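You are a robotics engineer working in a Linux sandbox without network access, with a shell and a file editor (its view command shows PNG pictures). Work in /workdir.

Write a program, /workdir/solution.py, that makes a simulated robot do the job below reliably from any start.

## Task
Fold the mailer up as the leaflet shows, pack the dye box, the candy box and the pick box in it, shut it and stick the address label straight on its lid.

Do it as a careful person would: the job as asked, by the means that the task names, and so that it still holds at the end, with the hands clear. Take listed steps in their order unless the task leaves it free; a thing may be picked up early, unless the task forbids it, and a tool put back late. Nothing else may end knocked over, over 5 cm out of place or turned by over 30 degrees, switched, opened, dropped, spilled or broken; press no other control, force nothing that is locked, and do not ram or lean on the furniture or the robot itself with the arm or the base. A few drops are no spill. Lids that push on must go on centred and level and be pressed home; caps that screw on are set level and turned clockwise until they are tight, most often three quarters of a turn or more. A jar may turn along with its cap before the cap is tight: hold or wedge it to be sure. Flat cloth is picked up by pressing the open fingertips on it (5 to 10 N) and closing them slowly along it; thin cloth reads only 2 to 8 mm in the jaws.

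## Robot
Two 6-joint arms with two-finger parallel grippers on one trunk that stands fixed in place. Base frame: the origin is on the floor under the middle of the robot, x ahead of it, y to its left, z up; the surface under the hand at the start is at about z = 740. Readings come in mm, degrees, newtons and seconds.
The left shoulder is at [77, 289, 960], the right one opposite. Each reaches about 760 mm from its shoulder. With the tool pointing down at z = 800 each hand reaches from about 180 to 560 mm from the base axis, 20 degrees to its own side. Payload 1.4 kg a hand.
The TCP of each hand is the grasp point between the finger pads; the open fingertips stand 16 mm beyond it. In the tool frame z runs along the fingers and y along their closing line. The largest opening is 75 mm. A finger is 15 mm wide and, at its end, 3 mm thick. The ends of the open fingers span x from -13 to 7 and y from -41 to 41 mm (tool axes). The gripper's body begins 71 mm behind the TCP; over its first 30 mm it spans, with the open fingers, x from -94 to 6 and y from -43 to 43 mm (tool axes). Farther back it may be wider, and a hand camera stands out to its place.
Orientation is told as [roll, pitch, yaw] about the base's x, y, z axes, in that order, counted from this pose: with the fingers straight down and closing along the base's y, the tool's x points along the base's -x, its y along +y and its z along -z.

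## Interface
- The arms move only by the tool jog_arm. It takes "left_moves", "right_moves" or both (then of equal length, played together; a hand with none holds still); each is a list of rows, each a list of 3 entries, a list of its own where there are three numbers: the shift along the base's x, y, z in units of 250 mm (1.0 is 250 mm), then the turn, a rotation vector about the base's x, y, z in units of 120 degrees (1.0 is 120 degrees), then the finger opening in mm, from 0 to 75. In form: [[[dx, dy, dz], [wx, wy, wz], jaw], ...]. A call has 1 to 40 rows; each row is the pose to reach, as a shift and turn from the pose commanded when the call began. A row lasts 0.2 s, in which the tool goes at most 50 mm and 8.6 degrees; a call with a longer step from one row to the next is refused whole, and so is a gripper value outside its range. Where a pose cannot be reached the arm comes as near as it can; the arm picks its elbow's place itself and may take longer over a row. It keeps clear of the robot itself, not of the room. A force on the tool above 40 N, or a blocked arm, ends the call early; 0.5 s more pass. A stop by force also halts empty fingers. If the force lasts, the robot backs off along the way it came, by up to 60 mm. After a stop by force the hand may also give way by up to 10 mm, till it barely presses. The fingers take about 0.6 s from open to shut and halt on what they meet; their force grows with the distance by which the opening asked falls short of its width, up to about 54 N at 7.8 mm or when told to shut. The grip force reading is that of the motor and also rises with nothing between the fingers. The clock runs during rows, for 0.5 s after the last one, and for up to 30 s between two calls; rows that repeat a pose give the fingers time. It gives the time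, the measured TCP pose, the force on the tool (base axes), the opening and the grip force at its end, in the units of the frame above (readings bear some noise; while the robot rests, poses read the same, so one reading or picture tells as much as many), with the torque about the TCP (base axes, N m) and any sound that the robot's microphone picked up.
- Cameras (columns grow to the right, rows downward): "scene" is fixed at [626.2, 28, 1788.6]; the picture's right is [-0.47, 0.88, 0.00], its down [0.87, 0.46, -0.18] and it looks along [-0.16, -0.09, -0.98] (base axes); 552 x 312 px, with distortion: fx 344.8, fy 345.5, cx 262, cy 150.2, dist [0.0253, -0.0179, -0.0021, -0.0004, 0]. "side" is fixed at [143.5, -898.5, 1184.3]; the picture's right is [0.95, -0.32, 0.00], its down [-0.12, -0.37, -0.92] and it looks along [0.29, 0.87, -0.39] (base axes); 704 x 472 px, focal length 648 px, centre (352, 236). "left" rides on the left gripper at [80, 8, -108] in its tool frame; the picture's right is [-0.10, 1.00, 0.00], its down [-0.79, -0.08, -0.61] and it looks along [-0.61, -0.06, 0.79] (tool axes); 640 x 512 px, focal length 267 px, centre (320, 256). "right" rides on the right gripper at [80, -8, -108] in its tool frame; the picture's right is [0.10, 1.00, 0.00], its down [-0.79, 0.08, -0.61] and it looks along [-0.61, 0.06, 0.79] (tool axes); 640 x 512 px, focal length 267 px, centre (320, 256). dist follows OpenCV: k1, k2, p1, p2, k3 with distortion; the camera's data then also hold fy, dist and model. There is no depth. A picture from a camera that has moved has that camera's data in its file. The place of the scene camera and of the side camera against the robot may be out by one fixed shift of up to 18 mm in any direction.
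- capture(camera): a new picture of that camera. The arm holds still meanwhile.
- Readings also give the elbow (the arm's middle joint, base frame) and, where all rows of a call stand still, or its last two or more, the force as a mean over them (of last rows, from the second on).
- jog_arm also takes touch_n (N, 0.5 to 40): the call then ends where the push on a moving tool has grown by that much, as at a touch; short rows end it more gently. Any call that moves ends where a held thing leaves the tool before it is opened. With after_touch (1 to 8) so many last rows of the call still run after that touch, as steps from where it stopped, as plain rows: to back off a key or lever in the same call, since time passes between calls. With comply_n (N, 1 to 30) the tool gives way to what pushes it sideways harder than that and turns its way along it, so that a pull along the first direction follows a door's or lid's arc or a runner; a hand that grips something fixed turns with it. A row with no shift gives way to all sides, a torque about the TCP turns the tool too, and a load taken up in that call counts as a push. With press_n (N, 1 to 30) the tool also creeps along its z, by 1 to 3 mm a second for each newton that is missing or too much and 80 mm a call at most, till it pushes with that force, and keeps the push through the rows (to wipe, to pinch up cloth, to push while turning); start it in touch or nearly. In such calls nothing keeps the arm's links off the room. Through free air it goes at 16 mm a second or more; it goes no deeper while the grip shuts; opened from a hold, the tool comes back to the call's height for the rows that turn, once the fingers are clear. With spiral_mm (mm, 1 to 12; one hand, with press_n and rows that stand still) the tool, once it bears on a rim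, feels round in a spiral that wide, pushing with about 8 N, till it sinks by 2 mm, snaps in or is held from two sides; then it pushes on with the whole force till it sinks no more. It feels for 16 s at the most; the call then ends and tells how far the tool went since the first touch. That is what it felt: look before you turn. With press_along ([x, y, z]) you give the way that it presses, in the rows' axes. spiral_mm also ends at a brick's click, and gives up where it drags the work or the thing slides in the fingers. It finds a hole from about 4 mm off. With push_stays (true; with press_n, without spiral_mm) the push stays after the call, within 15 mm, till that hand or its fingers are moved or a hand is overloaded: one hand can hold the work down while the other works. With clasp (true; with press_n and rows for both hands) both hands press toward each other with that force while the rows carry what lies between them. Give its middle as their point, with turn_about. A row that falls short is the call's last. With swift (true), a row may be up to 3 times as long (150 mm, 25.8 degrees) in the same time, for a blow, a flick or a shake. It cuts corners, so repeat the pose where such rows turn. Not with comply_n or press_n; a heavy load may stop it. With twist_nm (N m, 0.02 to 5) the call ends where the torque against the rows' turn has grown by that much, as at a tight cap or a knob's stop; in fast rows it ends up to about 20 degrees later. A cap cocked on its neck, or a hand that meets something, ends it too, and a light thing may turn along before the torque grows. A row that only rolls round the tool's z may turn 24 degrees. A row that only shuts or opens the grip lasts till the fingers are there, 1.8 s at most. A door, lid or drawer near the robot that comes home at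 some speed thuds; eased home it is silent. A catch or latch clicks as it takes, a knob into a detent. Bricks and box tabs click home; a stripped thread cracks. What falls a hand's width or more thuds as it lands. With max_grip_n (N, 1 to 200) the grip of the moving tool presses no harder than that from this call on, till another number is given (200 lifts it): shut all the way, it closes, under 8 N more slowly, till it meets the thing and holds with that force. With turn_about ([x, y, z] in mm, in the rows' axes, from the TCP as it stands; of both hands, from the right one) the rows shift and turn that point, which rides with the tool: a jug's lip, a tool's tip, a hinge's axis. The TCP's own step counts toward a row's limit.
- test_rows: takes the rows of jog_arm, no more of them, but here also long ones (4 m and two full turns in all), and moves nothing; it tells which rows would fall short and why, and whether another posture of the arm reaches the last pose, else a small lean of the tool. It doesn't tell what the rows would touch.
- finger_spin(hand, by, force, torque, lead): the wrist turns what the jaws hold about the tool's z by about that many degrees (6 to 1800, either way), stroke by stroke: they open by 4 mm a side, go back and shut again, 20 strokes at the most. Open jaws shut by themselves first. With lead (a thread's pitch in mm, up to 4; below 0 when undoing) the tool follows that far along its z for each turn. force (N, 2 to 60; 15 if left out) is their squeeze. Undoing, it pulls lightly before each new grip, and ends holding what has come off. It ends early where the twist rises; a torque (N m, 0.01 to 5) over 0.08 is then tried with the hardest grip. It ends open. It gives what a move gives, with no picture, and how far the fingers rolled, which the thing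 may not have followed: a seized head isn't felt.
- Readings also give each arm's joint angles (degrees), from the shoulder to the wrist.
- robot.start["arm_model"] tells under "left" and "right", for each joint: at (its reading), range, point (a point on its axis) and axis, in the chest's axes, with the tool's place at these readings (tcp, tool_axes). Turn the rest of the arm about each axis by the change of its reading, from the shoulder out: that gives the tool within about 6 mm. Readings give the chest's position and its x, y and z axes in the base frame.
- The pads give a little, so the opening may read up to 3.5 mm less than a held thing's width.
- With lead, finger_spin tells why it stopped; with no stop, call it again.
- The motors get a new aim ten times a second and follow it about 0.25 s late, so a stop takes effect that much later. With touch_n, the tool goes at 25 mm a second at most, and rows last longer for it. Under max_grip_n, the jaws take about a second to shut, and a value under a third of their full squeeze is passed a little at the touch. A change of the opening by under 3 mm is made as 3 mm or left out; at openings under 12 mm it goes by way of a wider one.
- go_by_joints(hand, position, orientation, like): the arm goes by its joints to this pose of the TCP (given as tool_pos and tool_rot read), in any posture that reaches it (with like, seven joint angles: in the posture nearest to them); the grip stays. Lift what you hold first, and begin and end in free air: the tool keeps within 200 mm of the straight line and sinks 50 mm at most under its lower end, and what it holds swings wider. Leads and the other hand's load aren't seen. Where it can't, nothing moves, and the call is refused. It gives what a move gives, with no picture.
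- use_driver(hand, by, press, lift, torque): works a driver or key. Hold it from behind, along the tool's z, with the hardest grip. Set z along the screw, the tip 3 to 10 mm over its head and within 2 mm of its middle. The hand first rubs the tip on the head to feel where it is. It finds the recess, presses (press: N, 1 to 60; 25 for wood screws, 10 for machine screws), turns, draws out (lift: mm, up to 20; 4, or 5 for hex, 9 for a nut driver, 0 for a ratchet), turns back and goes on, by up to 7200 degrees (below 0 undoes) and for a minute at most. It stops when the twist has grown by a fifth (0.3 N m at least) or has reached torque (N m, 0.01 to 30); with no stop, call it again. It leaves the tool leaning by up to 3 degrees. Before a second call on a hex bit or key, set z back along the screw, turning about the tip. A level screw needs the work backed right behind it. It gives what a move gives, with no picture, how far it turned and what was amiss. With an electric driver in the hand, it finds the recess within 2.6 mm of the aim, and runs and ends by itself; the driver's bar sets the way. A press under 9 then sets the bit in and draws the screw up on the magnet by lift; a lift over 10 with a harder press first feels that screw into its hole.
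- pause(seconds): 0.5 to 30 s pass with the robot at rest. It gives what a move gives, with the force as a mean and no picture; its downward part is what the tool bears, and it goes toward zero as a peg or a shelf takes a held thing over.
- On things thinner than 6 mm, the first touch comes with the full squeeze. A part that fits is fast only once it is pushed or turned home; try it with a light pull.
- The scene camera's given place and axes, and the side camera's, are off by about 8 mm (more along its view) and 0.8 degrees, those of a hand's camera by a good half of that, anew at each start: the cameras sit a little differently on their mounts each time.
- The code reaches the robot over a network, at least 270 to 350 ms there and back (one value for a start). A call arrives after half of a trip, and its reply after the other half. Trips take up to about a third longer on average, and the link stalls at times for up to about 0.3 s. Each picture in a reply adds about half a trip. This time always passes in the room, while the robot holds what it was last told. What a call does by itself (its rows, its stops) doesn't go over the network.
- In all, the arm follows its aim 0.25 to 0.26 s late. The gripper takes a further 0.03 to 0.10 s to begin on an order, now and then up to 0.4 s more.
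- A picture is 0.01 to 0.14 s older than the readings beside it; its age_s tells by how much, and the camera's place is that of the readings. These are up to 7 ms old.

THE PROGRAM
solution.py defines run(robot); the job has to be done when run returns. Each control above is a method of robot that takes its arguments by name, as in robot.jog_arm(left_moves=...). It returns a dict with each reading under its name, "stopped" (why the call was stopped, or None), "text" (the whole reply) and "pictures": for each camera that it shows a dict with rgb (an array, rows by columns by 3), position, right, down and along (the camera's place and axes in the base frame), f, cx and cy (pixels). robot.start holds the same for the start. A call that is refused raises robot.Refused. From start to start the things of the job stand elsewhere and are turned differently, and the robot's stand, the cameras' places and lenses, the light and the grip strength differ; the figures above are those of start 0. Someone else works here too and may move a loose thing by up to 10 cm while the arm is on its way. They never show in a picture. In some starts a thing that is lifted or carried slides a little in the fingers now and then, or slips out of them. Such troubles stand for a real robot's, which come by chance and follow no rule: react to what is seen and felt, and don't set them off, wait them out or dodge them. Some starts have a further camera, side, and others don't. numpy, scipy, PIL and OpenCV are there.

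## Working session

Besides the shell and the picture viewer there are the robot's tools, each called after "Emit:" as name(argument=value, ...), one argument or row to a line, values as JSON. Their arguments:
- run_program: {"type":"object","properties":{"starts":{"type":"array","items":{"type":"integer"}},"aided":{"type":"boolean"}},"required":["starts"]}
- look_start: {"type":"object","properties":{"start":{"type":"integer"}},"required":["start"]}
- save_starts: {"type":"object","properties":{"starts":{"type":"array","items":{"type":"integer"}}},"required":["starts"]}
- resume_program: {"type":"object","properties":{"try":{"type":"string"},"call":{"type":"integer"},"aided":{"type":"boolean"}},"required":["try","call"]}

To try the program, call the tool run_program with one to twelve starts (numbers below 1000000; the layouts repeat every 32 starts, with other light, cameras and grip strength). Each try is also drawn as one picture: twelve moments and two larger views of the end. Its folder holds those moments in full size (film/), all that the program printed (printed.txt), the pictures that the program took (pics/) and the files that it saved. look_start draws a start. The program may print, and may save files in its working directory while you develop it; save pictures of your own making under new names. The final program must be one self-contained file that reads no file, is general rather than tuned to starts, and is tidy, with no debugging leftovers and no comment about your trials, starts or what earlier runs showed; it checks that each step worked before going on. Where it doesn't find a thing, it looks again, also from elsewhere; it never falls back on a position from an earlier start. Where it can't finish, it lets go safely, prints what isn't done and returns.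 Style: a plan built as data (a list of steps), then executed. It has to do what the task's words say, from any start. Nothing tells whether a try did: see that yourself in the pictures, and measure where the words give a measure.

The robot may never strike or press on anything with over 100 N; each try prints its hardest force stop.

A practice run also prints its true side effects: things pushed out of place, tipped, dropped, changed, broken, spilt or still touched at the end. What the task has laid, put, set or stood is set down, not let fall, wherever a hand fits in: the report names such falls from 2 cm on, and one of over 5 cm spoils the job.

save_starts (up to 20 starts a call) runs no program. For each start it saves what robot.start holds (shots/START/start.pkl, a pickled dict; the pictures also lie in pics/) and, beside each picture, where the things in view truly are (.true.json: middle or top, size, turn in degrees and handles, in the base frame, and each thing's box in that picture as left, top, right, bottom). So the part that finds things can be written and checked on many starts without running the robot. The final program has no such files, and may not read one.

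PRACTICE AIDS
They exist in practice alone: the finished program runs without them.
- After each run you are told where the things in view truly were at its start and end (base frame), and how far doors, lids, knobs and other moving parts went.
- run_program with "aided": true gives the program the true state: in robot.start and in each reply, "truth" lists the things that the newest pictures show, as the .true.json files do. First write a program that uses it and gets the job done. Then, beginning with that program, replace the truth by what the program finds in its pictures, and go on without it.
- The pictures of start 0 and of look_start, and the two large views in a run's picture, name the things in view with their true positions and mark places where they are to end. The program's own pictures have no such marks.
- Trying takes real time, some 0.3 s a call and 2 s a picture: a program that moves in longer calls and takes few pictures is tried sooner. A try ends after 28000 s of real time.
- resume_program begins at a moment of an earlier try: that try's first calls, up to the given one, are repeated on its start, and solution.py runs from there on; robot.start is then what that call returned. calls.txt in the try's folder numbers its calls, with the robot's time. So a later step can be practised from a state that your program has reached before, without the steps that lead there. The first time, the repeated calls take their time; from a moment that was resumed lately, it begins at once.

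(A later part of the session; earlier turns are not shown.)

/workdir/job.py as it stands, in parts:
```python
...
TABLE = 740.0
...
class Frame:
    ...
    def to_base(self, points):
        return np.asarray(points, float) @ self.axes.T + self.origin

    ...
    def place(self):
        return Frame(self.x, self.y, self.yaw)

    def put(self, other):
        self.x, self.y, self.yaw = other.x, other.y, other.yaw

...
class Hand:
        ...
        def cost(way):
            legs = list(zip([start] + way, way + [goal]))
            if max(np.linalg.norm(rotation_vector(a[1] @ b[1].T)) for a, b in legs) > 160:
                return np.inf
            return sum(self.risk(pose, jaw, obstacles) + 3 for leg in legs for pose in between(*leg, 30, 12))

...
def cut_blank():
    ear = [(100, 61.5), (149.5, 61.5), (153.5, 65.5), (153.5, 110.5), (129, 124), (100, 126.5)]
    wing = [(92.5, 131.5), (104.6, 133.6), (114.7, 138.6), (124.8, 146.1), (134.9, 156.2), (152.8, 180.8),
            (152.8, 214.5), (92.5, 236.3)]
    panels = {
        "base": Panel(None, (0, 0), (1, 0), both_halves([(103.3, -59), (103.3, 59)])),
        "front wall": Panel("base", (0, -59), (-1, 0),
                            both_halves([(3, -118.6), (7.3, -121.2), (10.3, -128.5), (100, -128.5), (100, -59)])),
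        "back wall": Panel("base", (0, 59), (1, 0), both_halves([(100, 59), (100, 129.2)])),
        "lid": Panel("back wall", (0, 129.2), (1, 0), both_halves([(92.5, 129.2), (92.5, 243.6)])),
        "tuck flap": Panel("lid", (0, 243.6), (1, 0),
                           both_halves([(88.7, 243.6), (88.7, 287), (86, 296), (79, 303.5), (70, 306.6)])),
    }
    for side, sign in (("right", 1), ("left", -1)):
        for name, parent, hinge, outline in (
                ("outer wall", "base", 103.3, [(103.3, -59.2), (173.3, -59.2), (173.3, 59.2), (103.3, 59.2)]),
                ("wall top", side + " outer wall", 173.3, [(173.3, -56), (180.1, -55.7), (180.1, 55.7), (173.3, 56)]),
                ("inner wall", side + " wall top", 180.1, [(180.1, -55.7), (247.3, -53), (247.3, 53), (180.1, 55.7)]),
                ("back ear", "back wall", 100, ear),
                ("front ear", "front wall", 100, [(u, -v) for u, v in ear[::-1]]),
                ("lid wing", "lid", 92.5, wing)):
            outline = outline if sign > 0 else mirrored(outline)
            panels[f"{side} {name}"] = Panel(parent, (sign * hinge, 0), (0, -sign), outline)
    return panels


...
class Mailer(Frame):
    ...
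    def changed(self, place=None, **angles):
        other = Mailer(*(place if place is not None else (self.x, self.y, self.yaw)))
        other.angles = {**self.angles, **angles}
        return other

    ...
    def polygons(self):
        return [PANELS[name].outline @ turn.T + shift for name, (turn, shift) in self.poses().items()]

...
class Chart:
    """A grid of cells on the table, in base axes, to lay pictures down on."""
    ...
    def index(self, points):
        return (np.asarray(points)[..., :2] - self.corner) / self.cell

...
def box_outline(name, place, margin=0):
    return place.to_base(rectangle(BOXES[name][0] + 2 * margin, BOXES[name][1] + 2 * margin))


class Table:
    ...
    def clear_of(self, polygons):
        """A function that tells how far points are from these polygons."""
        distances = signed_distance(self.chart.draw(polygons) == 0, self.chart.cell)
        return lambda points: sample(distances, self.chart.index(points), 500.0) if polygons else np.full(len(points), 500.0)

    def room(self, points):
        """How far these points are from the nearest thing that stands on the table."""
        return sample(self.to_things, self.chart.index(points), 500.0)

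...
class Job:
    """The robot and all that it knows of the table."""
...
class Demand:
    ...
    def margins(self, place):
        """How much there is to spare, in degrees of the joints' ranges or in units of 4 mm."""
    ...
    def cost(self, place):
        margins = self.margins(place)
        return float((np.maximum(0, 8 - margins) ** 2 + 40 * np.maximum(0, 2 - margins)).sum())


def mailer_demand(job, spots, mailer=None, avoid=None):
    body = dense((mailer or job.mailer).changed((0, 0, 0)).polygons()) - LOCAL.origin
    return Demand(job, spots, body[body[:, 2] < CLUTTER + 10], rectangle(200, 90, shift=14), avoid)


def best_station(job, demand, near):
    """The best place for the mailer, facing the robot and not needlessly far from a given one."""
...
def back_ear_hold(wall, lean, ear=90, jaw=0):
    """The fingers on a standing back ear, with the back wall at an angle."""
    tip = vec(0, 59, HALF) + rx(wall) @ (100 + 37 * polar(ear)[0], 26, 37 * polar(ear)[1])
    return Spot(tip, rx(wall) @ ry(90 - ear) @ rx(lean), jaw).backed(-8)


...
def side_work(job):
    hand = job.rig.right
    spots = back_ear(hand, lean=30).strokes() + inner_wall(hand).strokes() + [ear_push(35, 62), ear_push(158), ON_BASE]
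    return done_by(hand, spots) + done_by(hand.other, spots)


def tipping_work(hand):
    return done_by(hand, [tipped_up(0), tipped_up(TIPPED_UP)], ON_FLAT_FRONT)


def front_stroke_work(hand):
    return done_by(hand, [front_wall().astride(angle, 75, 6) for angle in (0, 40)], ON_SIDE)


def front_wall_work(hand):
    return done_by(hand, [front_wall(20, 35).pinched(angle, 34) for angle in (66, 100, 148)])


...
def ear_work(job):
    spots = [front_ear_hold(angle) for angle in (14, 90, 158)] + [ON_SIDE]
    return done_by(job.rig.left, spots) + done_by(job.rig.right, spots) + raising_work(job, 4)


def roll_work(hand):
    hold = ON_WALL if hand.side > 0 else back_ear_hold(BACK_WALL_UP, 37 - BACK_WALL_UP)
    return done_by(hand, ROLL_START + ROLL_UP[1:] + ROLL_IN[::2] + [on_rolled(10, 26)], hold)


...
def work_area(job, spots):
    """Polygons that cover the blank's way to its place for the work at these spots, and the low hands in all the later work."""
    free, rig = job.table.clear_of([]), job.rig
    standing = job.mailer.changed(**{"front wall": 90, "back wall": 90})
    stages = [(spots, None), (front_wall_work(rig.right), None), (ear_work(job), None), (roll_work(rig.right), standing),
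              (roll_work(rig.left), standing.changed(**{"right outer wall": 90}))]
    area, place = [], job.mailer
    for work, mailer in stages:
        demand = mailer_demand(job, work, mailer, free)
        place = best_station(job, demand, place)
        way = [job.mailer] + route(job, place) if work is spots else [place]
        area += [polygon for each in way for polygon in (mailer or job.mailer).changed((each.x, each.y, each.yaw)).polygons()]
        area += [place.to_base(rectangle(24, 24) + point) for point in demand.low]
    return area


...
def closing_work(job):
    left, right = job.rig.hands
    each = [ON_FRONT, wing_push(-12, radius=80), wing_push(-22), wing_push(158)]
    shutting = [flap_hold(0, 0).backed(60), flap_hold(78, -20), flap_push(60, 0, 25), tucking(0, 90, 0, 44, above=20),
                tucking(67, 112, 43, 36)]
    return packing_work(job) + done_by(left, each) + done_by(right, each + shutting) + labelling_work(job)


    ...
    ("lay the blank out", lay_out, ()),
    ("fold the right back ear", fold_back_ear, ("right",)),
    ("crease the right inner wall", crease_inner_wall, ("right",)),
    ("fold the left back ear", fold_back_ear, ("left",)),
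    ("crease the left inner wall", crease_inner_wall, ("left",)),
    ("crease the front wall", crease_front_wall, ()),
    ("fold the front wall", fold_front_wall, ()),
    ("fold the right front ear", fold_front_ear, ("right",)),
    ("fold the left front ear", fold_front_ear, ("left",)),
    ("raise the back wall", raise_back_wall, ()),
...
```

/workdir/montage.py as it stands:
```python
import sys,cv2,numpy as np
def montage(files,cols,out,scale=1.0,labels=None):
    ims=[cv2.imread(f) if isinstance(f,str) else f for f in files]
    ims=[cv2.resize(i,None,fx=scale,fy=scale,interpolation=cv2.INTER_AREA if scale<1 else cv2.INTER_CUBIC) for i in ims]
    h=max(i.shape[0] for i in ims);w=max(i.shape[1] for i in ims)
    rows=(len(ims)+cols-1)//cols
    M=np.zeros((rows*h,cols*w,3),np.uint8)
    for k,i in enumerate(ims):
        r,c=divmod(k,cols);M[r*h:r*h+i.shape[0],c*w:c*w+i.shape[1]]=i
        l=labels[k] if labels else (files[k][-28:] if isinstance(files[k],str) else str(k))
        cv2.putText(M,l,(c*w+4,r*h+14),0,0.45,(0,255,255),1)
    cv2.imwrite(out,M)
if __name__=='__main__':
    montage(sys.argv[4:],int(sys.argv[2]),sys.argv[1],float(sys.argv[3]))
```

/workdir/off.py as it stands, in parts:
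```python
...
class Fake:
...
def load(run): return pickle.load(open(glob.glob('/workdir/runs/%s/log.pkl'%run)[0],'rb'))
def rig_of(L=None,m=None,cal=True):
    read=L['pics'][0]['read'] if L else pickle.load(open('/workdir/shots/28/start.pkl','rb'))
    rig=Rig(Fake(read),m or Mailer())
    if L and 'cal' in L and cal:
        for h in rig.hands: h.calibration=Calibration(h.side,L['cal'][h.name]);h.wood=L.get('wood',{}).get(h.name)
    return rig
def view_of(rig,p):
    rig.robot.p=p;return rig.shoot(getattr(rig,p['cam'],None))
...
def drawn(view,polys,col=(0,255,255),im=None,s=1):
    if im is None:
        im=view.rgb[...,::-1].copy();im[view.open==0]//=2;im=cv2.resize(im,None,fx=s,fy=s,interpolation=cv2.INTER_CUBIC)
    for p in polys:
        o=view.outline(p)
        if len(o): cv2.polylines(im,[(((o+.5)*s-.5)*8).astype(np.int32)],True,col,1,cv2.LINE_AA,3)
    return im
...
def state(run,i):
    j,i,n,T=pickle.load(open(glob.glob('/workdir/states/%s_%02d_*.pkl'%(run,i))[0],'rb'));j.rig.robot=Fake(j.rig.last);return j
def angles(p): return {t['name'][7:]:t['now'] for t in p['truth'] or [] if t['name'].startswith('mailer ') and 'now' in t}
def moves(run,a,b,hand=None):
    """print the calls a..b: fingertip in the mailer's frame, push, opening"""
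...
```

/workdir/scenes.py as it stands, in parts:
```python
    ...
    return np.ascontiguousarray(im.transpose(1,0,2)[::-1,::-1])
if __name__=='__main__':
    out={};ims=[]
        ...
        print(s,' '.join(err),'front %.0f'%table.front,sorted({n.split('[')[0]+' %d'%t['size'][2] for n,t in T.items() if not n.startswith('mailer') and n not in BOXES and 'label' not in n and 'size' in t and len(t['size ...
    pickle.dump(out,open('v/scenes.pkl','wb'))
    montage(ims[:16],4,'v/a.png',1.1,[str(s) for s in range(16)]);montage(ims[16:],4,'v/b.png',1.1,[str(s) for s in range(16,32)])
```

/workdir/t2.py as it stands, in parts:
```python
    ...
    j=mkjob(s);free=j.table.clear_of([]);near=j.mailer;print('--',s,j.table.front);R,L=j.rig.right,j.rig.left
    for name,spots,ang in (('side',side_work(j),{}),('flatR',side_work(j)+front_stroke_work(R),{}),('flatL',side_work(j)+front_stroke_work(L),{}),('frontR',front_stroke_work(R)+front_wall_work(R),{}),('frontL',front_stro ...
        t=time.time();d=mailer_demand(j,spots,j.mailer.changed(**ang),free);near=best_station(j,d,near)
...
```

View /workdir/v/a.png

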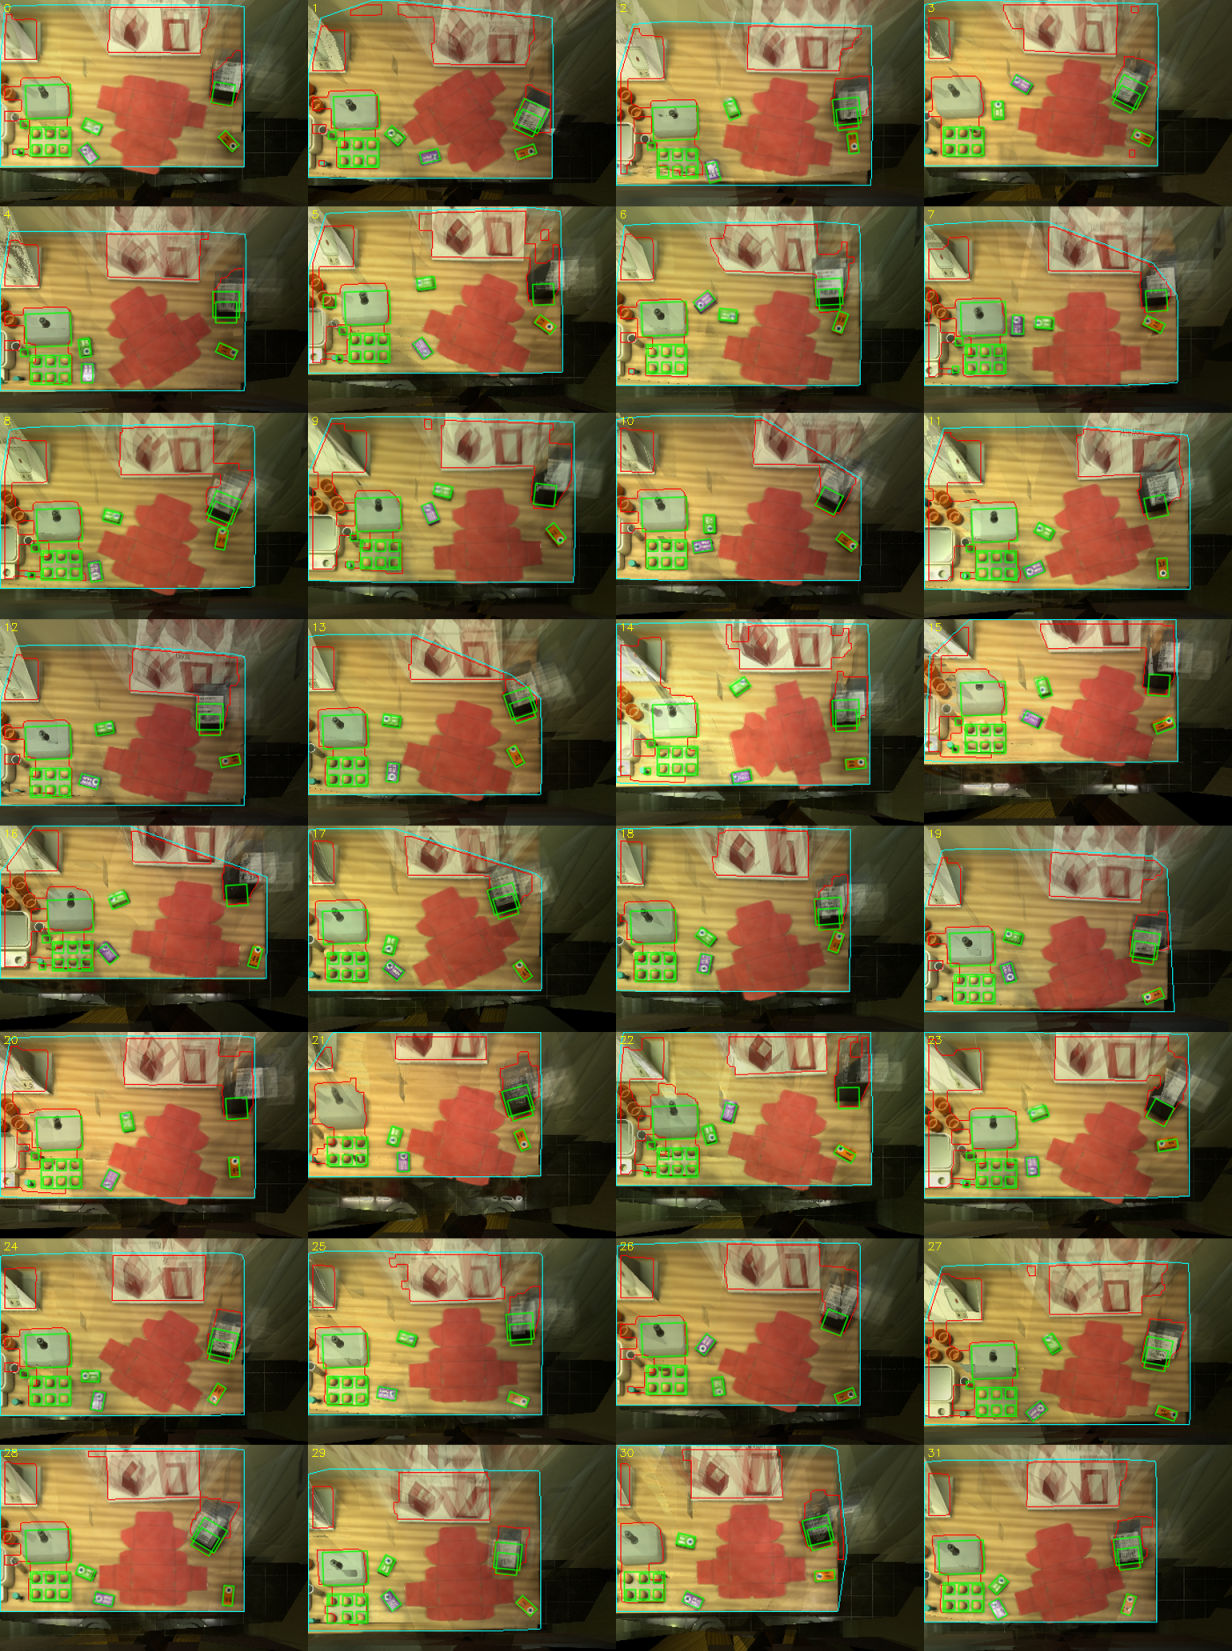

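```bash
cd /workdir; cat > st.py <<'E'
from off import *
scenes=pickle.load(open('v/scenes.pkl','rb'))
def mk(s):
    j=Job(Fake(pickle.load(open('/workdir/shots/28/start.pkl','rb'))));b,j.boxes,j.label,j.table=copy.deepcopy(scenes[s]);j.mailer.put(b);return j
def stages(j):
    rig=j.rig;standing=j.mailer.changed(**{"front wall":90,"back wall":90,'left back ear':90,'right back ear':90,'left front ear':90,'right front ear':90})
    r=standing.changed(**{"right outer wall":90,'right wall top':85,'right inner wall':95})
    return dict(side=(side_work(j)+tipping_work(rig.right)+front_stroke_work(rig.right),None),fw=(front_wall_work(rig.right),None),ear=(ear_work(j),None),rr=(roll_work(rig.right),standing),rl=(roll_work(rig.left),r),
      close=(closing_work(j),r.changed(**{"left outer wall":90,'left wall top':85,'left inner wall':95})))
if __name__=='__main__':
  for s in range(32):
    j=mk(s);free=j.table.clear_of([]);place=j.mailer;out='%2d f%.0f L%.0f,%.0f'%(s,j.table.front,j.label.x,j.label.y)
    for n,(work,m) in stages(j).items():
        if len(sys.argv)>1 and n not in sys.argv[1:]: continue
        d=mailer_demand(j,work,m,free);place=best_station(j,d,place);g=d.margins(place)
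        out+=' |%s %.0f,%.0f,%.0f '%(n,place.x,place.y,place.yaw)+' '.join('%s%.0f'%(k,v) for k,v in zip('RHBLFIS',g) if v<6)
    print(out,flush=True)
E
time python3 st.py
```

```text
 0 f240 L566,-368 |side 415,-45,-96  |fw 390,-22,-102  |ear 390,-22,-90  |rr 390,-22,-90  |rl 393,-75,-90  |close 436,-71,-99 
 1 f188 L430,-349 |side 373,15,-90 S5 |fw 369,15,-98  |ear 369,15,-90  |rr 401,75,-72 H2 B4 |rl 395,-75,-87  |close 394,-34,-90 H2 S3
 2 f156 L466,-403 |side 356,-49,-81 B5 S5 |fw 350,-38,-96 S5 |ear 350,-22,-93  |rr 375,19,-78 H3 B5 |rl 418,-142,-92  |close 418,-98,-102 H2 S4
 3 f244 L546,-272 |side 419,19,-102  |fw 397,19,-102  |ear 397,19,-90  |rr 385,19,-90  |rl 397,-22,-90  |close 366,-30,-90 S3
 4 f160 L518,-384 |side 354,-30,-84 B3 S3 |fw 348,52,-94 S5 |ear 348,34,-90  |rr 376,38,-90  |rl 392,-90,-90  |close 395,-90,-102 S3
 5 f240 L598,-414 |side 415,-56,-99  |fw 380,-56,-102  |ear 384,-56,-90  |rr 384,-56,-90  |rl 390,-120,-88  |close 433,-90,-99 
 6 f184 L566,-320 |side 369,-68,-90 S5 |fw 362,-41,-99  |ear 362,-41,-90  |rr 375,-41,-90  |rl 391,-90,-90  |close 436,-82,-99 
 7 f184 L566,-400 |side 369,-75,-90 S5 |fw 365,-71,-100  |ear 371,-49,-90  |rr 375,-49,-90  |rl 388,-124,-87  |close 433,-90,-99 
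 8 f200 L546,-352 |side 387,-38,-88 S6 |fw 375,-38,-100  |ear 375,-38,-90  |rr 375,-38,-90  |rl 415,-150,-90  |close 418,-98,-102 S4
 9 f228 L610,-427 |side 412,-60,-100  |fw 378,-60,-102  |ear 388,-60,-90  |rr 387,-60,-90  |rl 414,-169,-82  |close 418,-101,-102 H5 S4
10 f236 L590,-324 |side 395,-56,-88  |fw 386,-38,-102  |ear 386,-38,-90  |rr 386,-38,-90  |rl 387,-75,-87  |close 420,-94,-102 S4
11 f196 L570,-403 |side 378,-75,-94 S5 |fw 365,-71,-100  |ear 365,-71,-93  |rr 375,-71,-90  |rl 391,-172,-84  |close 418,-98,-102 H5 S4
12 f150 L522,-310 |side 350,-19,-84 H4 B3 S2 |fw 347,49,-96 S5 |ear 347,30,-90 B6 S6 |rr 375,30,-90  |rl 391,-90,-90  |close 421,-94,-102 S5
13 f200 L590,-324 |side 397,-45,-90  |fw 384,-41,-102  |ear 384,-41,-90  |rr 384,-41,-90  |rl 394,-41,-90  |close 394,-34,-90 S3
14 f244 L538,-388 |side 431,-45,-100  |fw 394,-8,-102  |ear 394,-8,-90  |rr 391,-8,-90  |rl 391,-120,-88  |close 419,-98,-102 S4
15 f348 L706,-409 |side 460,-30,-105 R2 F-5 |fw 460,-30,-114  |ear 460,-30,-90  |rr 460,-30,-90  |rl 460,-120,-88  |close 420,-94,-102 S4
16 f304 L690,-429 |side 442,-45,-105 B6 F2 |fw 379,-56,-102  |ear 383,-56,-90  |rr 382,-56,-90  |rl 462,-169,-82  |close 419,-98,-102 H5 S4
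17 f248 L634,-251 |side 395,-19,-90  |fw 391,0,-102  |ear 392,0,-90  |rr 392,0,-90  |rl 392,-26,-90  |close 392,-26,-90 S3
18 f244 L570,-323 |side 400,-52,-90  |fw 384,-45,-102  |ear 385,-45,-90  |rr 385,-45,-90  |rl 394,-45,-90  |close 437,-82,-99 
19 f150 L426,-350 |side 350,8,-81 B4 S3 |fw 350,56,-94 S5 |ear 350,34,-90 B6 |rr 393,82,-72 H3 B5 |rl 394,-71,-86  |close 394,-34,-90 H2 S3
20 f244 L646,-427 |side 394,-60,-90  |fw 378,-60,-102  |ear 388,-60,-90  |rr 388,-60,-90  |rl 391,-124,-88  |close 419,-98,-102 S4
21 f340 L654,-308 |side 458,-30,-105 R3 F-4 |fw 453,-8,-111  |ear 453,-8,-90  |rr 453,-8,-90  |rl 453,-22,-90  |close 442,-64,-98 
22 f300 L706,-408 |side 453,-30,-106  |fw 387,-30,-102  |ear 387,-30,-90  |rr 387,-30,-90  |rl 391,-128,-88  |close 418,-98,-102 S4
23 f244 L638,-417 |side 419,-56,-100  |fw 378,-56,-102  |ear 379,-52,-90  |rr 379,-52,-90  |rl 415,-169,-86  |close 419,-98,-102 H5 S4
24 f192 L486,-352 |side 361,4,-84 S5 |fw 367,4,-98  |ear 367,4,-90  |rr 423,56,-102  |rl 423,-71,-86  |close 392,-60,-102 H3 S3
25 f196 L562,-319 |side 387,-56,-87 S6 |fw 377,-38,-100  |ear 377,-38,-90  |rr 378,-38,-90  |rl 393,-38,-90  |close 436,-71,-99 
26 f240 L614,-344 |side 402,-52,-90  |fw 380,-52,-102  |ear 381,-52,-90  |rr 381,-52,-90  |rl 393,-75,-90  |close 442,-75,-98 
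27 f150 L450,-402 |side 334,-68,-96 B3 S0 |fw 337,-56,-94 B3 S2 |ear 334,-49,-93 B4 S4 |rr 403,-41,-102 H1 B6 S2 |rl 403,-180,-87  |close 418,-98,-102 H2 S4
28 f240 L554,-284 |side 415,4,-99  |fw 396,4,-102  |ear 396,4,-90  |rr 390,4,-90  |rl 393,-75,-90  |close 430,-90,-99 S6
29 f150 L454,-253 |side 328,90,-90 H4 S0 |fw 344,120,-94 B3 S4 |ear 344,41,-90 B3 S5 |rr 403,112,-102 H1 S2 |rl 403,-30,-90  |close 403,-30,-90 H2 S3
30 f240 L574,-271 |side 393,-11,-90  |fw 384,4,-100  |ear 384,4,-90  |rr 384,19,-90  |rl 393,19,-90  |close 393,19,-90 S3
31 f192 L478,-277 |side 367,75,-92 R5 H5 S4 |fw 367,75,-98  |ear 367,45,-90  |rr 411,105,-102 H4 S4 |rl 402,-22,-87  |close 395,-86,-104 H6 S3
real	0m58.247s
user	0m57.809s
sys	0m0.109s
```

```bash
cd /workdir; for s in 3 2 19 0 28; do echo == $s; cut -c1-170 runs/132_start$s/printed.txt | grep -v '^   look' | tail -n +9 | head -22; done
```

```text
== 3
8 fold_front_ear n326 t709 M 411,21,-92 d-0,-2,0 RFE=88 LFE=-21
9 fold_front_ear n343 t754 M 412,23,-92 d-1,-0,-0 LFE=87
10 raise_back_wall n386 t835 M 422,26,-94 d-4,-0,0 BW=85
While rolling the right wall: the right hand was stopped: stopped in row 4 (right hand): the force on the tool passed its limit at 40 N (the readings are from after the s
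While rolling the right wall: the right hand was stopped: stopped in row 3 (right hand): the force on the tool passed its limit at 41 N (the readings are from after the s
While rolling the right wall: the wall has not come along
While rolling the right wall: the wall has not come along
Could not roll the right wall: the right wall does not click home
   n 436 ['fold_right_wall:1799', 'roll_wall:1778']
While rolling the right wall: the right hand was stopped: stopped in row 2 (right hand): the force on the tool passed its limit at 40 N (the readings are from after the s
While rolling the right wall: the right hand was stopped: stopped in row 2 (right hand): the force on the tool passed its limit at 40 N (the readings are from after the s
While rolling the right wall: the right hand was stopped: stopped in row 4 (right hand): the force on the tool passed its limit at 40 N (the readings are from after the s
While rolling the right wall: the right hand was stopped: stopped in row 3 (right hand): the force on the tool passed its limit at 40 N (the readings are from after the s
Could not roll the right wall: the right wall does not click home
   n 484 ['fold_right_wall:1799', 'roll_wall:1778']
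FAILED 11 n 495 RuntimeError('step') []
end M 487,48,-70 d-2,-1,-0 RFE=88 LIW=19 FW=85 RIW=16 RBE=88 LFE=70 LBE=69 BW=89 real 1259
== 2
8 fold_front_ear n326 t672 M 359,-61,-95 d13,0,-1 LFE=-24 RFE=88
9 fold_front_ear n343 t716 M 357,-58,-94 d13,2,0 LFE=88
10 raise_back_wall n364 t756 M 354,-64,-95 d10,0,0 RBE=91 LBE=92 BW=89
While rolling the right wall: the wall has not come along
While rolling the right wall: its tabs do not click
11 fold_right_wall n472 t979 M 424,28,-61 d10,3,0 RIW=71 LFE=70 LBE=78
12 fold_left_wall n506 t1047 M 409,-34,-90 d-1,92,-4 RWT=82 ROW=90 RIW=98
   slip p73 ('pick box', array([-5.,  0.]))
13 pack_box n528 t1087 M 403,-33,-89 d12,0,-0 LFE=90 LWT=84 LIW=95
   slip p81 ('candy box', array([ 0., -4.]))
Could not pack the candy box: the left hand was stopped: stopped in row 7 (left hand): the force on the tool passed its limit at 45 N (the readings are from after the sto
   n 556 ['pack_box:2072', 'put_in_mailer:2034', 'set_box_down:1893']
Could not pack the candy box: the candy box does not get into the mailer
   n 602 ['pack_box:2073']
FAILED 14 n 612 RuntimeError('step') []
end M 452,-102,-127 d10,-1,-1 RWT=80 ROW=90 RIW=99 RBE=90 LOW=90 LFE=90 FW=91 LWT=84 LBE=90 BW=90 LIW=95 RFE=90 real 1605
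== 19
8 fold_front_ear n332 t703 M 356,41,-91 d6,1,-0 RFE=88 LFE=-25
9 fold_front_ear n349 t748 M 355,43,-90 d7,3,-0 LFE=88
10 raise_back_wall n370 t790 M 355,37,-89 d5,1,-0 RBE=91 BW=89 LBE=91
While rolling the right wall: jog_arm was refused: row 1 steps farther than a row can; nothing moved
While rolling the right wall: its tabs do not click
While rolling the right wall: its tabs do not click
While rolling the right wall: its tabs do not click
Could not roll the right wall: the right wall does not click home
   n 553 ['fold_right_wall:1799', 'roll_wall:1778']
While letting go: the robot's own body is in the way of the left hand
While letting go: the robot's own body is in the way of the left hand
While letting go: the robot's own body is in the way of the left hand
Could not roll the right wall: the robot's own body is in the way of the left hand
   n 575 ['fold_right_wall:1798', 'slide_by_ear:1726', 'swing:474']
FAILED 11 n 585 RuntimeError('step') []
end M 440,81,-57 d5,-7,-2 ROW=60 RBE=91 RWT=27 RIW=82 RFE=88 BW=90 LBE=76 L=-11 LIW=18 FW=85 LFE=70 real 1662
== 0
8 fold_front_ear n374 t790 M 408,-23,-91 d-4,0,-0 RFE=88 LFE=-20
9 fold_front_ear n391 t834 M 409,-21,-91 d-4,1,-0 LFE=88
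Could not raise the back wall: the mailer is not to be found
   n 405 ['raise_back_wall:1705', 'look:1166']
Could not raise the back wall: the mailer is not to be found
   n 431 ['raise_back_wall:1705', 'look:1166']
FAILED 10 n 442 RuntimeError('step') []
end M 397,-30,-91 d5,1,-1 LBE=88 LIW=18 RBE=90 BW=36 RIW=18 RFE=87 FW=86 LFE=88 real 1112
== 28
8 fold_front_ear n378 t791 M 405,0,-92 d-2,0,-0 RFE=88 LFE=-24
9 fold_front_ear n395 t836 M 404,3,-92 d-3,2,-0 LFE=88
Could not raise the back wall: the back wall does not come up
   n 416 ['raise_back_wall:1717']
Could not raise the back wall: the mailer is not to be found
   n 433 ['raise_back_wall:1705', 'look:1166']
FAILED 10 n 443 RuntimeError('step') []
end M 405,-10,-89 d-7,0,-2 RFE=87 RIW=18 RBE=88 FW=84 LIW=18 LFE=88 LBE=90 BW=70 real 1037
```

```bash
cd /workdir; cat > t1.py <<'E'
from off import *
ims=[]
for s in (3,2,19,9):
    j=state('132_start%d'%s,11);w=roll_work(j.rig.right)
    print(s,j.mailer,{n:(round(p.x),round(p.y),round(p.yaw)) for n,p in j.boxes.items()},j.label)
    for name,d in (('boxes',mailer_demand(j,w)),('free',mailer_demand(j,w,None,j.table.clear_of([])))):
        p=best_station(j,d,j.mailer);print('  ',name,round(p.x),round(p.y),round(p.yaw),d.margins(p),round(d.cost(p)))
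    d=mailer_demand(j,w);print('   free place with boxes',d.margins(p),round(d.cost(p)))
    c=Chart((100,800),(-550,450),2.0);im=np.full(c.x.shape+(3,),255,np.uint8)
    im[j.table.room(np.dstack([c.x,c.y]))<0]=(200,200,255)
    def line(poly,col): cv2.polylines(im,[(c.index(poly)*8).astype(np.int32)],True,col,1,cv2.LINE_AA,3)
    for n,b in j.boxes.items(): line(box_outline(n,b),(0,150,0))
    for q in j.mailer.changed((p.x,p.y,p.yaw)).polygons(): line(q,(0,0,200))
    for q in p.to_base(d.hands): cv2.circle(im,tuple(c.index(q).astype(int)),1,(200,0,0) if q[2]<TABLE+36 else (200,200,0) if q[2]<TABLE+75 else (200,200,200),-1)
    ims.append(np.ascontiguousarray(im.transpose(1,0,2)[::-1,::-1]))
montage(ims,2,'v/a.png',1.0,['3','2','19','9'])
E
python3 t1.py
```

```text
3 Mailer(x=np.float64(421.6565229442575), y=np.float64(25.73346455468698), yaw=np.float64(-93.76469368118623)) {'pick box': (372, -344, 66), 'candy box': (295, 300, 90), 'dye box': (615, 255, 242)} Frame(x=np.float64(546.0), y=np.float64(-271.9036757031896), yaw=np.float64(-117.0))
   boxes 438 82 -99 [42.6  7.7 13.8 14.1 39.9 54.3 15.2] 0
   free 438 82 -99 [ 42.6   7.7  13.8 127.   39.9  54.3  15.2] 0
   free place with boxes [42.6  7.7 13.8 14.1 39.9 54.3 15.2] 0
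2 Mailer(x=np.float64(354.3267731994862), y=np.float64(-63.50418828319328), yaw=np.float64(-94.71083128515227)) {'pick box': (356, -427, 186), 'candy box': (475, 209, 270), 'dye box': (579, 213, 60)} Frame(x=np.float64(466.0), y=np.float64(-403.45426115548423), yaw=np.float64(-81.5))
   boxes 372 22 -78 [39.6  4.   4.8 13.5 44.2 56.8  6.6] 28
   free 372 22 -78 [ 39.6   4.    4.8 127.   44.2  56.8   6.6] 28
   free place with boxes [39.6  4.   4.8 13.5 44.2 56.8  6.6] 28
19 Mailer(x=np.float64(355.20991289378776), y=np.float64(36.64331949540754), yaw=np.float64(-89.30548370582314)) {'pick box': (263, -388, 270), 'candy box': (646, 357, 30), 'dye box': (620, 255, 2)} Frame(x=np.float64(426.0), y=np.float64(-349.6503942082735), yaw=np.float64(-100.0))
   boxes 387 82 -72 [36.   4.2  4.3 44.2 46.7 55.8  8.3] 27
   free 387 82 -72 [ 36.    4.2   4.3 127.   46.7  55.8   8.3] 27
   free place with boxes [36.   4.2  4.3 44.2 46.7 55.8  8.3] 27
9 Mailer(x=np.float64(390.83042835285676), y=np.float64(-53.420644405364136), yaw=np.float64(-99.93883945778121)) {'pick box': (436, -479, 216), 'candy box': (550, 149, 90), 'dye box': (643, 147, 2)} Frame(x=np.float64(610.0), y=np.float64(-426.71123206926836), yaw=np.float64(-94.0))
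   boxes 391 -52 -90 [30.4 25.9  9.7 20.4 36.  53.6 12.1] 0
   free 391 -52 -90 [ 30.4  25.9   9.7 127.   36.   53.6  12.1] 0
   free place with boxes [30.4 25.9  9.7 20.4 36.  53.6 12.1] 0
```

View /workdir/v/a.png

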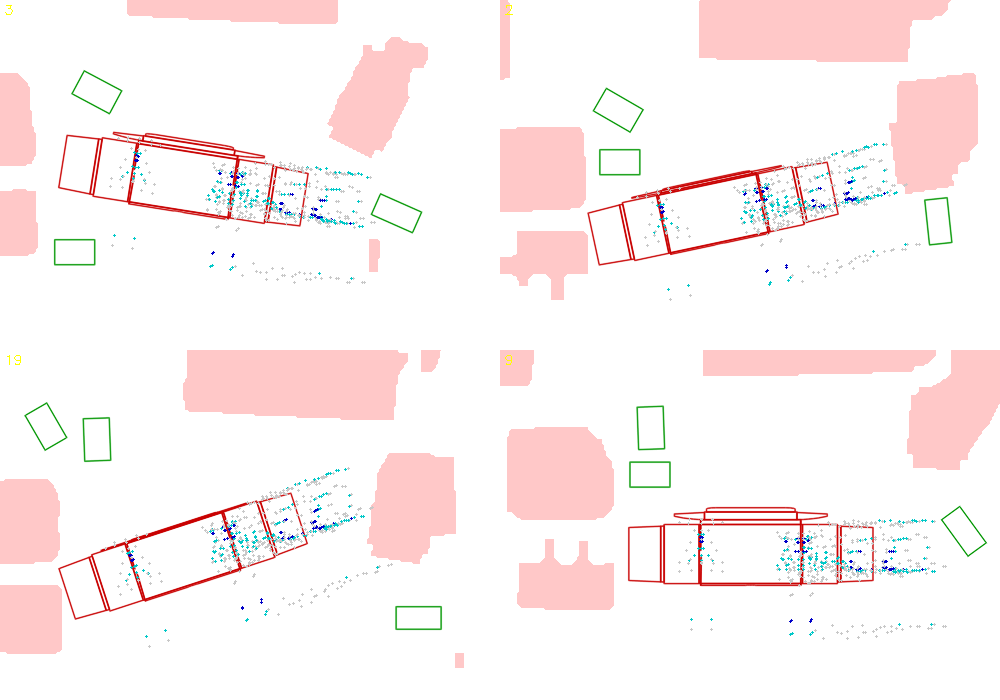

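```bash
cd /workdir; cat > t1.py <<'E'
from st import *
for s in range(32):
    j=mk(s);free=j.table.clear_of([]);place=j.mailer;out='%2d f%.0f L%.0f,%.0f'%(s,j.table.front,j.label.x,j.label.y)
    m=j.mailer.changed(**{"front wall":90,'left back ear':90,'right back ear':90})
    for n,w in (('joint',ear_work(j)+roll_work(j.rig.right)),('jointL',ear_work(j)+roll_work(j.rig.left))):
        d=mailer_demand(j,w,m,free);place=best_station(j,d,j.mailer);g=d.margins(place)
        out+=' |%s %.0f,%.0f,%.0f '%(n,place.x,place.y,place.yaw)+' '.join('%s%.1f'%(k,v) for k,v in zip('RHBLFIS',g) if v<6)
    print(out,flush=True)
E
python3 t1.py
```

```text
 0 f240 L566,-368 |joint 415,-34,-90  |jointL 415,-75,-90 
 1 f188 L430,-349 |joint 376,71,-84 H3.0 B4.1 |jointL 370,-60,-98 H2.3 B3.3 S2.5
 2 f156 L466,-403 |joint 356,11,-90 H2.5 B5.9 S3.5 |jointL 368,-124,-93 R1.9 H2.2 B2.1 S3.0
 3 f244 L546,-272 |joint 382,-19,-90  |jointL 391,-19,-93 
 4 f160 L518,-384 |joint 351,-8,-87 B4.8 S4.1 |jointL 357,-64,-92 H4.3 B3.3 S2.1
 5 f240 L598,-414 |joint 390,-60,-90  |jointL 403,-139,-96 
 6 f184 L566,-320 |joint 371,-49,-90  |jointL 378,-60,-90 H4.3 B4.8 S5.0
 7 f184 L566,-400 |joint 375,-52,-90  |jointL 372,-139,-98 S3.0
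 8 f200 L546,-352 |joint 375,-41,-90  |jointL 372,-94,-90 R1.7 H0.9 S3.9
 9 f228 L610,-427 |joint 409,-75,-90  |jointL 403,-139,-96 H-1.9
10 f236 L590,-324 |joint 377,-52,-90  |jointL 408,-75,-90 
11 f196 L570,-403 |joint 377,-52,-90  |jointL 386,-116,-94 H-1.9 B4.7 S4.8
12 f150 L522,-310 |joint 350,0,-87 B4.0 S3.9 |jointL 353,-60,-90 R4.2 H3.8 B3.1 S1.8
13 f200 L590,-324 |joint 375,-26,-90  |jointL 391,-38,-90 
14 f244 L538,-388 |joint 397,-98,-93  |jointL 394,-120,-96 H4.4 S5.9
15 f348 L706,-409 |joint 448,-98,-90  |jointL 441,-112,-90 H5.9
16 f304 L690,-429 |joint 448,-101,-90  |jointL 379,-154,-100 H2.2 S3.0
17 f248 L634,-251 |joint 417,-11,-90  |jointL 410,-22,-87 
18 f244 L570,-323 |joint 376,-49,-90  |jointL 391,-52,-90 
19 f150 L426,-350 |joint 390,86,-72 H4.1 B3.7 |jointL 356,-45,-90 H2.0 B2.3 S2.6
20 f244 L646,-427 |joint 388,-60,-90  |jointL 401,-142,-96 
21 f340 L654,-308 |joint 449,-49,-90  |jointL 449,-49,-90 
22 f300 L706,-408 |joint 432,-90,-90  |jointL 409,-131,-96 
23 f244 L638,-417 |joint 432,-90,-90  |jointL 401,-154,-93 R2.0 H2.1
24 f192 L486,-352 |joint 361,41,-90 H4.5 S4.7 |jointL 379,-60,-90 H4.7 B5.9 S5.2
25 f196 L562,-319 |joint 383,-49,-90  |jointL 387,-45,-88 
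26 f240 L614,-344 |joint 384,-56,-90  |jointL 409,-75,-90 
27 f150 L450,-402 |joint 340,-26,-92 H2.1 B2.8 S0.5 |jointL 316,-128,-102 H-1.9 S-4.4
28 f240 L554,-284 |joint 378,-41,-90  |jointL 396,-52,-90 H2.9 B5.2
29 f150 L454,-253 |joint 331,34,-90 R5.8 H1.4 S-1.0 |jointL 350,15,-90 H-0.2 B0.8 S1.1
30 f240 L574,-271 |joint 415,38,-90  |jointL 414,26,-90 
31 f192 L478,-277 |joint 351,4,-90 H2.1 S2.3 |jointL 358,0,-90 H2.8 B5.2 S3.0
```

```bash
cd /workdir; python3 - <<'E'
from off import *
for s in (0,28,9,3,2,19):
    L=load('132_start%d'%s);o=[]
    for k,l in enumerate(L['looks']):
        p=L['pics'][l['pic']];tr=angles(p)
        bad=[n for n in l['spans'] if n in tr and abs(tr[n]-l['seen'].angles[n])>5]
        if bad or l['share']<.5: o.append('p%d %.2f '%(l['pic'],l['share'])+' '.join('%s %.0f/%.0f'%(''.join(w[0] for w in n.split()),l['seen'].angles[n],tr.get(n,np.nan)) for n in l['spans']))
    print(s,len(L['looks']),'cpu %.1f'%np.mean([l['cpu'] for l in L['looks']]),' | '.join(o))
E
```

```text
0 48 cpu 0.2 p32 0.90 lbe 7/20 | p69 0.36 bw 38/31 lbe 90/nan | p69 0.36 bw 38/31 lbe 90/nan | p70 0.32 bw 53/31 lbe 85/88 | p73 0.22 bw 3/13 rbe 102/88 | p73 0.22 bw 3/13 rbe 102/88 | p74 0.43 bw 0/nan rbe 99/88 | p75 0.39 bw 36/36 lbe 91/nan | p75 0.39 bw 36/36 lbe 91/nan | p76 0.32 bw 53/36 lbe 95/88
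28 42 cpu 0.1 p55 0.82 lbe 93/87 | p70 0.40 bw 52/36 lbe 90/nan | p73 0.31 bw 3/nan rbe 105/88 | p73 0.31 bw 5/nan rbe 107/88 | p74 0.36 bw 3/nan rbe 88/88
9 67 cpu 0.1 p42 0.93 rbe 93/88 | p48 0.16 lbe 101/70 | p48 0.23 lbe 73/70 | p55 0.88 rbe 93/88 | p66 0.63 bw -0/0 rbe 93/88 | p67 0.46 bw 22/18 lbe 92/88 | p71 0.47  | p108 0.36  | p108 0.36  | p111 0.03 
3 48 cpu 0.2 p39 0.75 rbe 94/88 | p61 0.49 bw 21/21 lbe 93/89 | p66 0.39 row 0/nan rwt 2/nan riw 26/nan | p66 0.39 row 0/nan rwt 2/nan riw 26/nan | p68 0.41 row 0/nan rwt 4/nan riw 24/nan | p69 0.44 row 91/nan rwt 46/nan riw 80/nan | p71 0.43 
2 50 cpu 0.1 p51 0.75 rbe 93/88 | p66 0.64 row 89/nan rwt 82/nan riw 70/23 | p67 0.71 row 46/nan rwt 51/nan riw 65/71
19 40 cpu 0.1 p50 0.95 lbe 92/87 | p51 0.91 lbe 92/87 | p54 0.83 rbe 93/88 | p69 0.59 row 57/nan rwt 32/nan riw 70/43 | p71 0.68 row 57/nan rwt 44/nan riw 59/75
```

```bash
cd /workdir; python3 - <<'E'
from off import *
ims=[];names=[]
for s,ps in ((0,(68,69,70)),(28,(69,70,71)),(9,(67,71,108))):
    L=load('132_start%d'%s);rig=rig_of(L)
    for i in ps:
        p=L['pics'][i];v=view_of(rig,p);ls=[l for l in L['looks'] if l['pic']==i]
        im=drawn(v,ls[0]['seen'].polygons()) if ls else drawn(v,[]);ims.append(im);names.append('%d p%d bw%.0f/%.0f'%(s,i,ls[0]['seen'].angles['back wall'] if ls else -1,angles(p).get('back wall',-1)))
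montage(ims,3,'v/a.png',.8,names)
E
```

```text
(no output)
```

View /workdir/v/a.png

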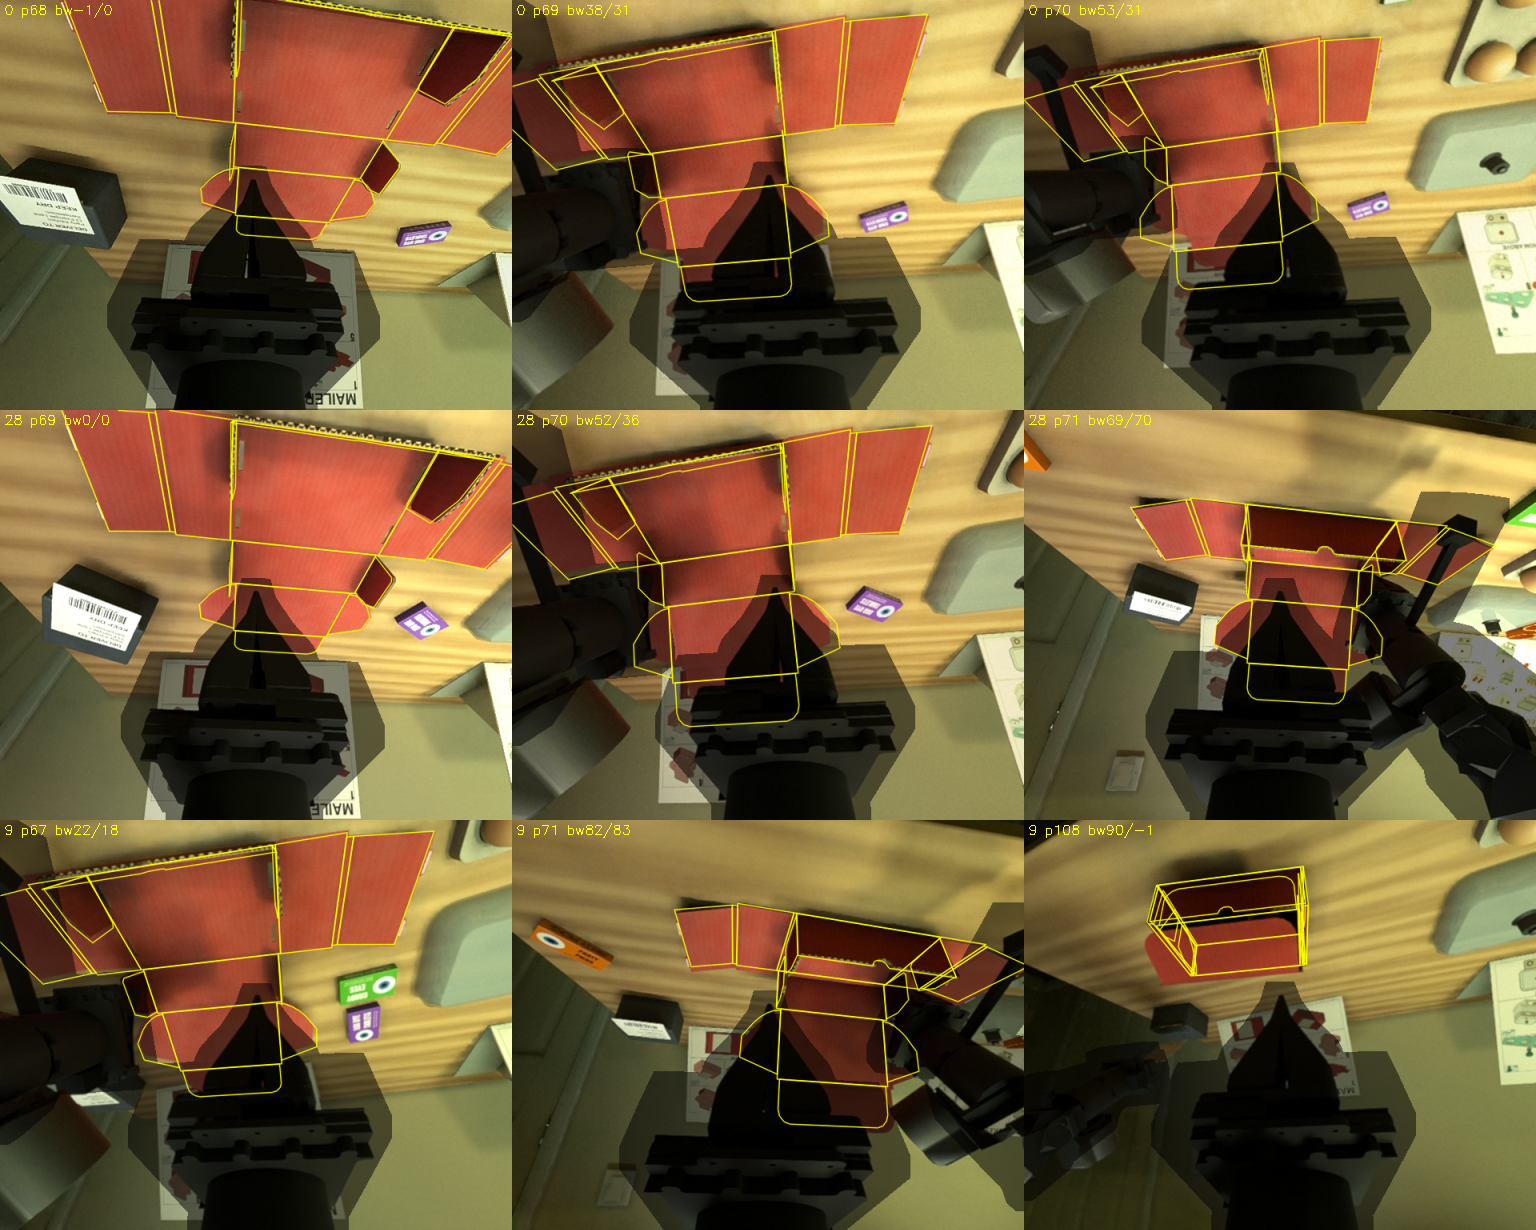

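```bash
cd /workdir; python3 - <<'E'
from off import *
for s,a,b in ((0,392,404),(28,396,416),(2,344,364),(19,350,370)):
    L=load('132_start%d'%s)
    print('==',s,[(i,p['n'],[(t['centre'],t['tilt']) for t in p['truth'] if t['name']=='mailer'],angles(p).get('back wall')) for i,p in enumerate(L['pics']) if a<=p['n']<=b])
    import io,contextlib
    f=io.StringIO()
    with contextlib.redirect_stdout(f): moves('132_start%d'%s,a,b)
    print('\n'.join(l for l in f.getvalue().split('\n') if 'swing' in l or 'pinch' in l))
for w,l in ((0,-4.5),(41.5,-4.5),(41.5,-46),(83,-46)): print(w,back_ear_hold(w,l).tip)
E
```

```text
== 0 [(68, 394, [([413.0, -22.0, 742.0], 0)], 0.0), (69, 401, [([398.0, -26.0, 741.0], 0)], 31.3), (70, 403, [([398.0, -26.0, 741.0], 0)], 31.4)]
398 847 pinch:466  r tip [101.4  86.1  30.5] jaw 2.0 push [ 0. -1. -1.] F [-8. -3.  1.]  
399 852 swing:474  r tip [103.1  54.   38.4] jaw 2.0 push [ -4.  17. -22.] F [-1.  1.  9.]  
== 28 [(69, 398, [([407.0, 1.0, 742.0], 0)], 0.0), (70, 405, [([392.0, -5.0, 741.0], 0)], 36.4), (71, 416, [([409.0, -10.0, 742.0], 0)], 70.3)]
402 849 pinch:466  r tip [98.6 87.3 31.3] jaw 2.0 push [-0. -0. -2.] F [ 0. -0.  2.]  
403 854 swing:474  r tip [103.5  50.6  42.5] jaw 2.0 push [ -5.  20. -23.] F [-1. -0.  7.]  
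409 863 pinch:466  l tip [99.1 47.  39.2] jaw 2.0 push [-1.  1. -4.] F [ 1. -1.  2.] r tip [100.6  59.8  42. ] jaw 2.0 push [ -2.  13. -16.] F [-3.  0. 10.]  
414 873 swing:474  l tip [97.8 35.6 26.8] jaw 2.0 push [ -2.   5. -11.] F [-6.  2. 13.] r tip [333.6 -69.6 201.5] jaw 24.1 push [-0. -0. -4.] F [-2. -0. -0.]  
== 2 [(62, 346, [([344.0, -61.0, 742.0], 0)], -0.0), (63, 353, [([338.0, -65.0, 741.0], 0)], 40.3), (64, 364, [([344.0, -64.0, 742.0], 0)], 88.8)]
350 728 pinch:466  r tip [100.8  85.1  32.2] jaw 1.9 push [-0. -0. -3.] F [-1. -0.  3.]  
351 733 swing:474  r tip [100.7  53.8  41.9] jaw 1.9 push [ -3.  21. -32.] F [-1.  0.  8.]  
357 743 pinch:466  l tip [99.3 56.6 41.7] jaw 1.9 push [ 0. -1. -3.] F [-0.  0.  3.] r tip [98.8 62.6 42. ] jaw 1.9 push [ -2.  18. -27.] F [-3. -2.  9.]  
362 754 swing:474  l tip [99.  35.9 24.4] jaw 1.9 push [ -1.   5. -13.] F [-6.  1. 15.] r tip [278.2  -2.2 200.2] jaw 23.9 push [-0. -0. -1.] F [-3.  0. -1.]  
== 19 [(65, 352, [([348.0, 40.0, 742.0], 0)], 0.0), (66, 359, [([340.0, 36.0, 741.0], 0)], 39.6), (67, 370, [([350.0, 36.0, 742.0], 0)], 89.0)]
356 761 pinch:466  r tip [101.2  85.   33.5] jaw 2.1 push [-0. -1. -4.] F [4. 2. 3.]  
357 766 swing:474  r tip [100.8  53.2  42.1] jaw 2.1 push [ -3.  16. -23.] F [-6. -2. 11.]  
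363 776 pinch:466  l tip [98.5 58.8 41.8] jaw 2.1 push [-0. -1. -6.] F [-5.  2.  2.] r tip [98.2 62.4 42.1] jaw 2.1 push [ -2.  14. -20.] F [-6. -2. 11.]  
368 787 swing:474  l tip [99.  36.8 27. ] jaw 2.1 push [ -2.  11. -21.] F [-5.  1. 15.] r tip [378.  -17.8 197.6] jaw 24.0 push [-1. -0.  6.] F [-3.  0. -1.]  
0 [100.   84.4  30.4]
41.5 [100.   58.8  40. ]
41.5 [100.   53.3  38.4]
83 [100.   30.3  25.3]
```

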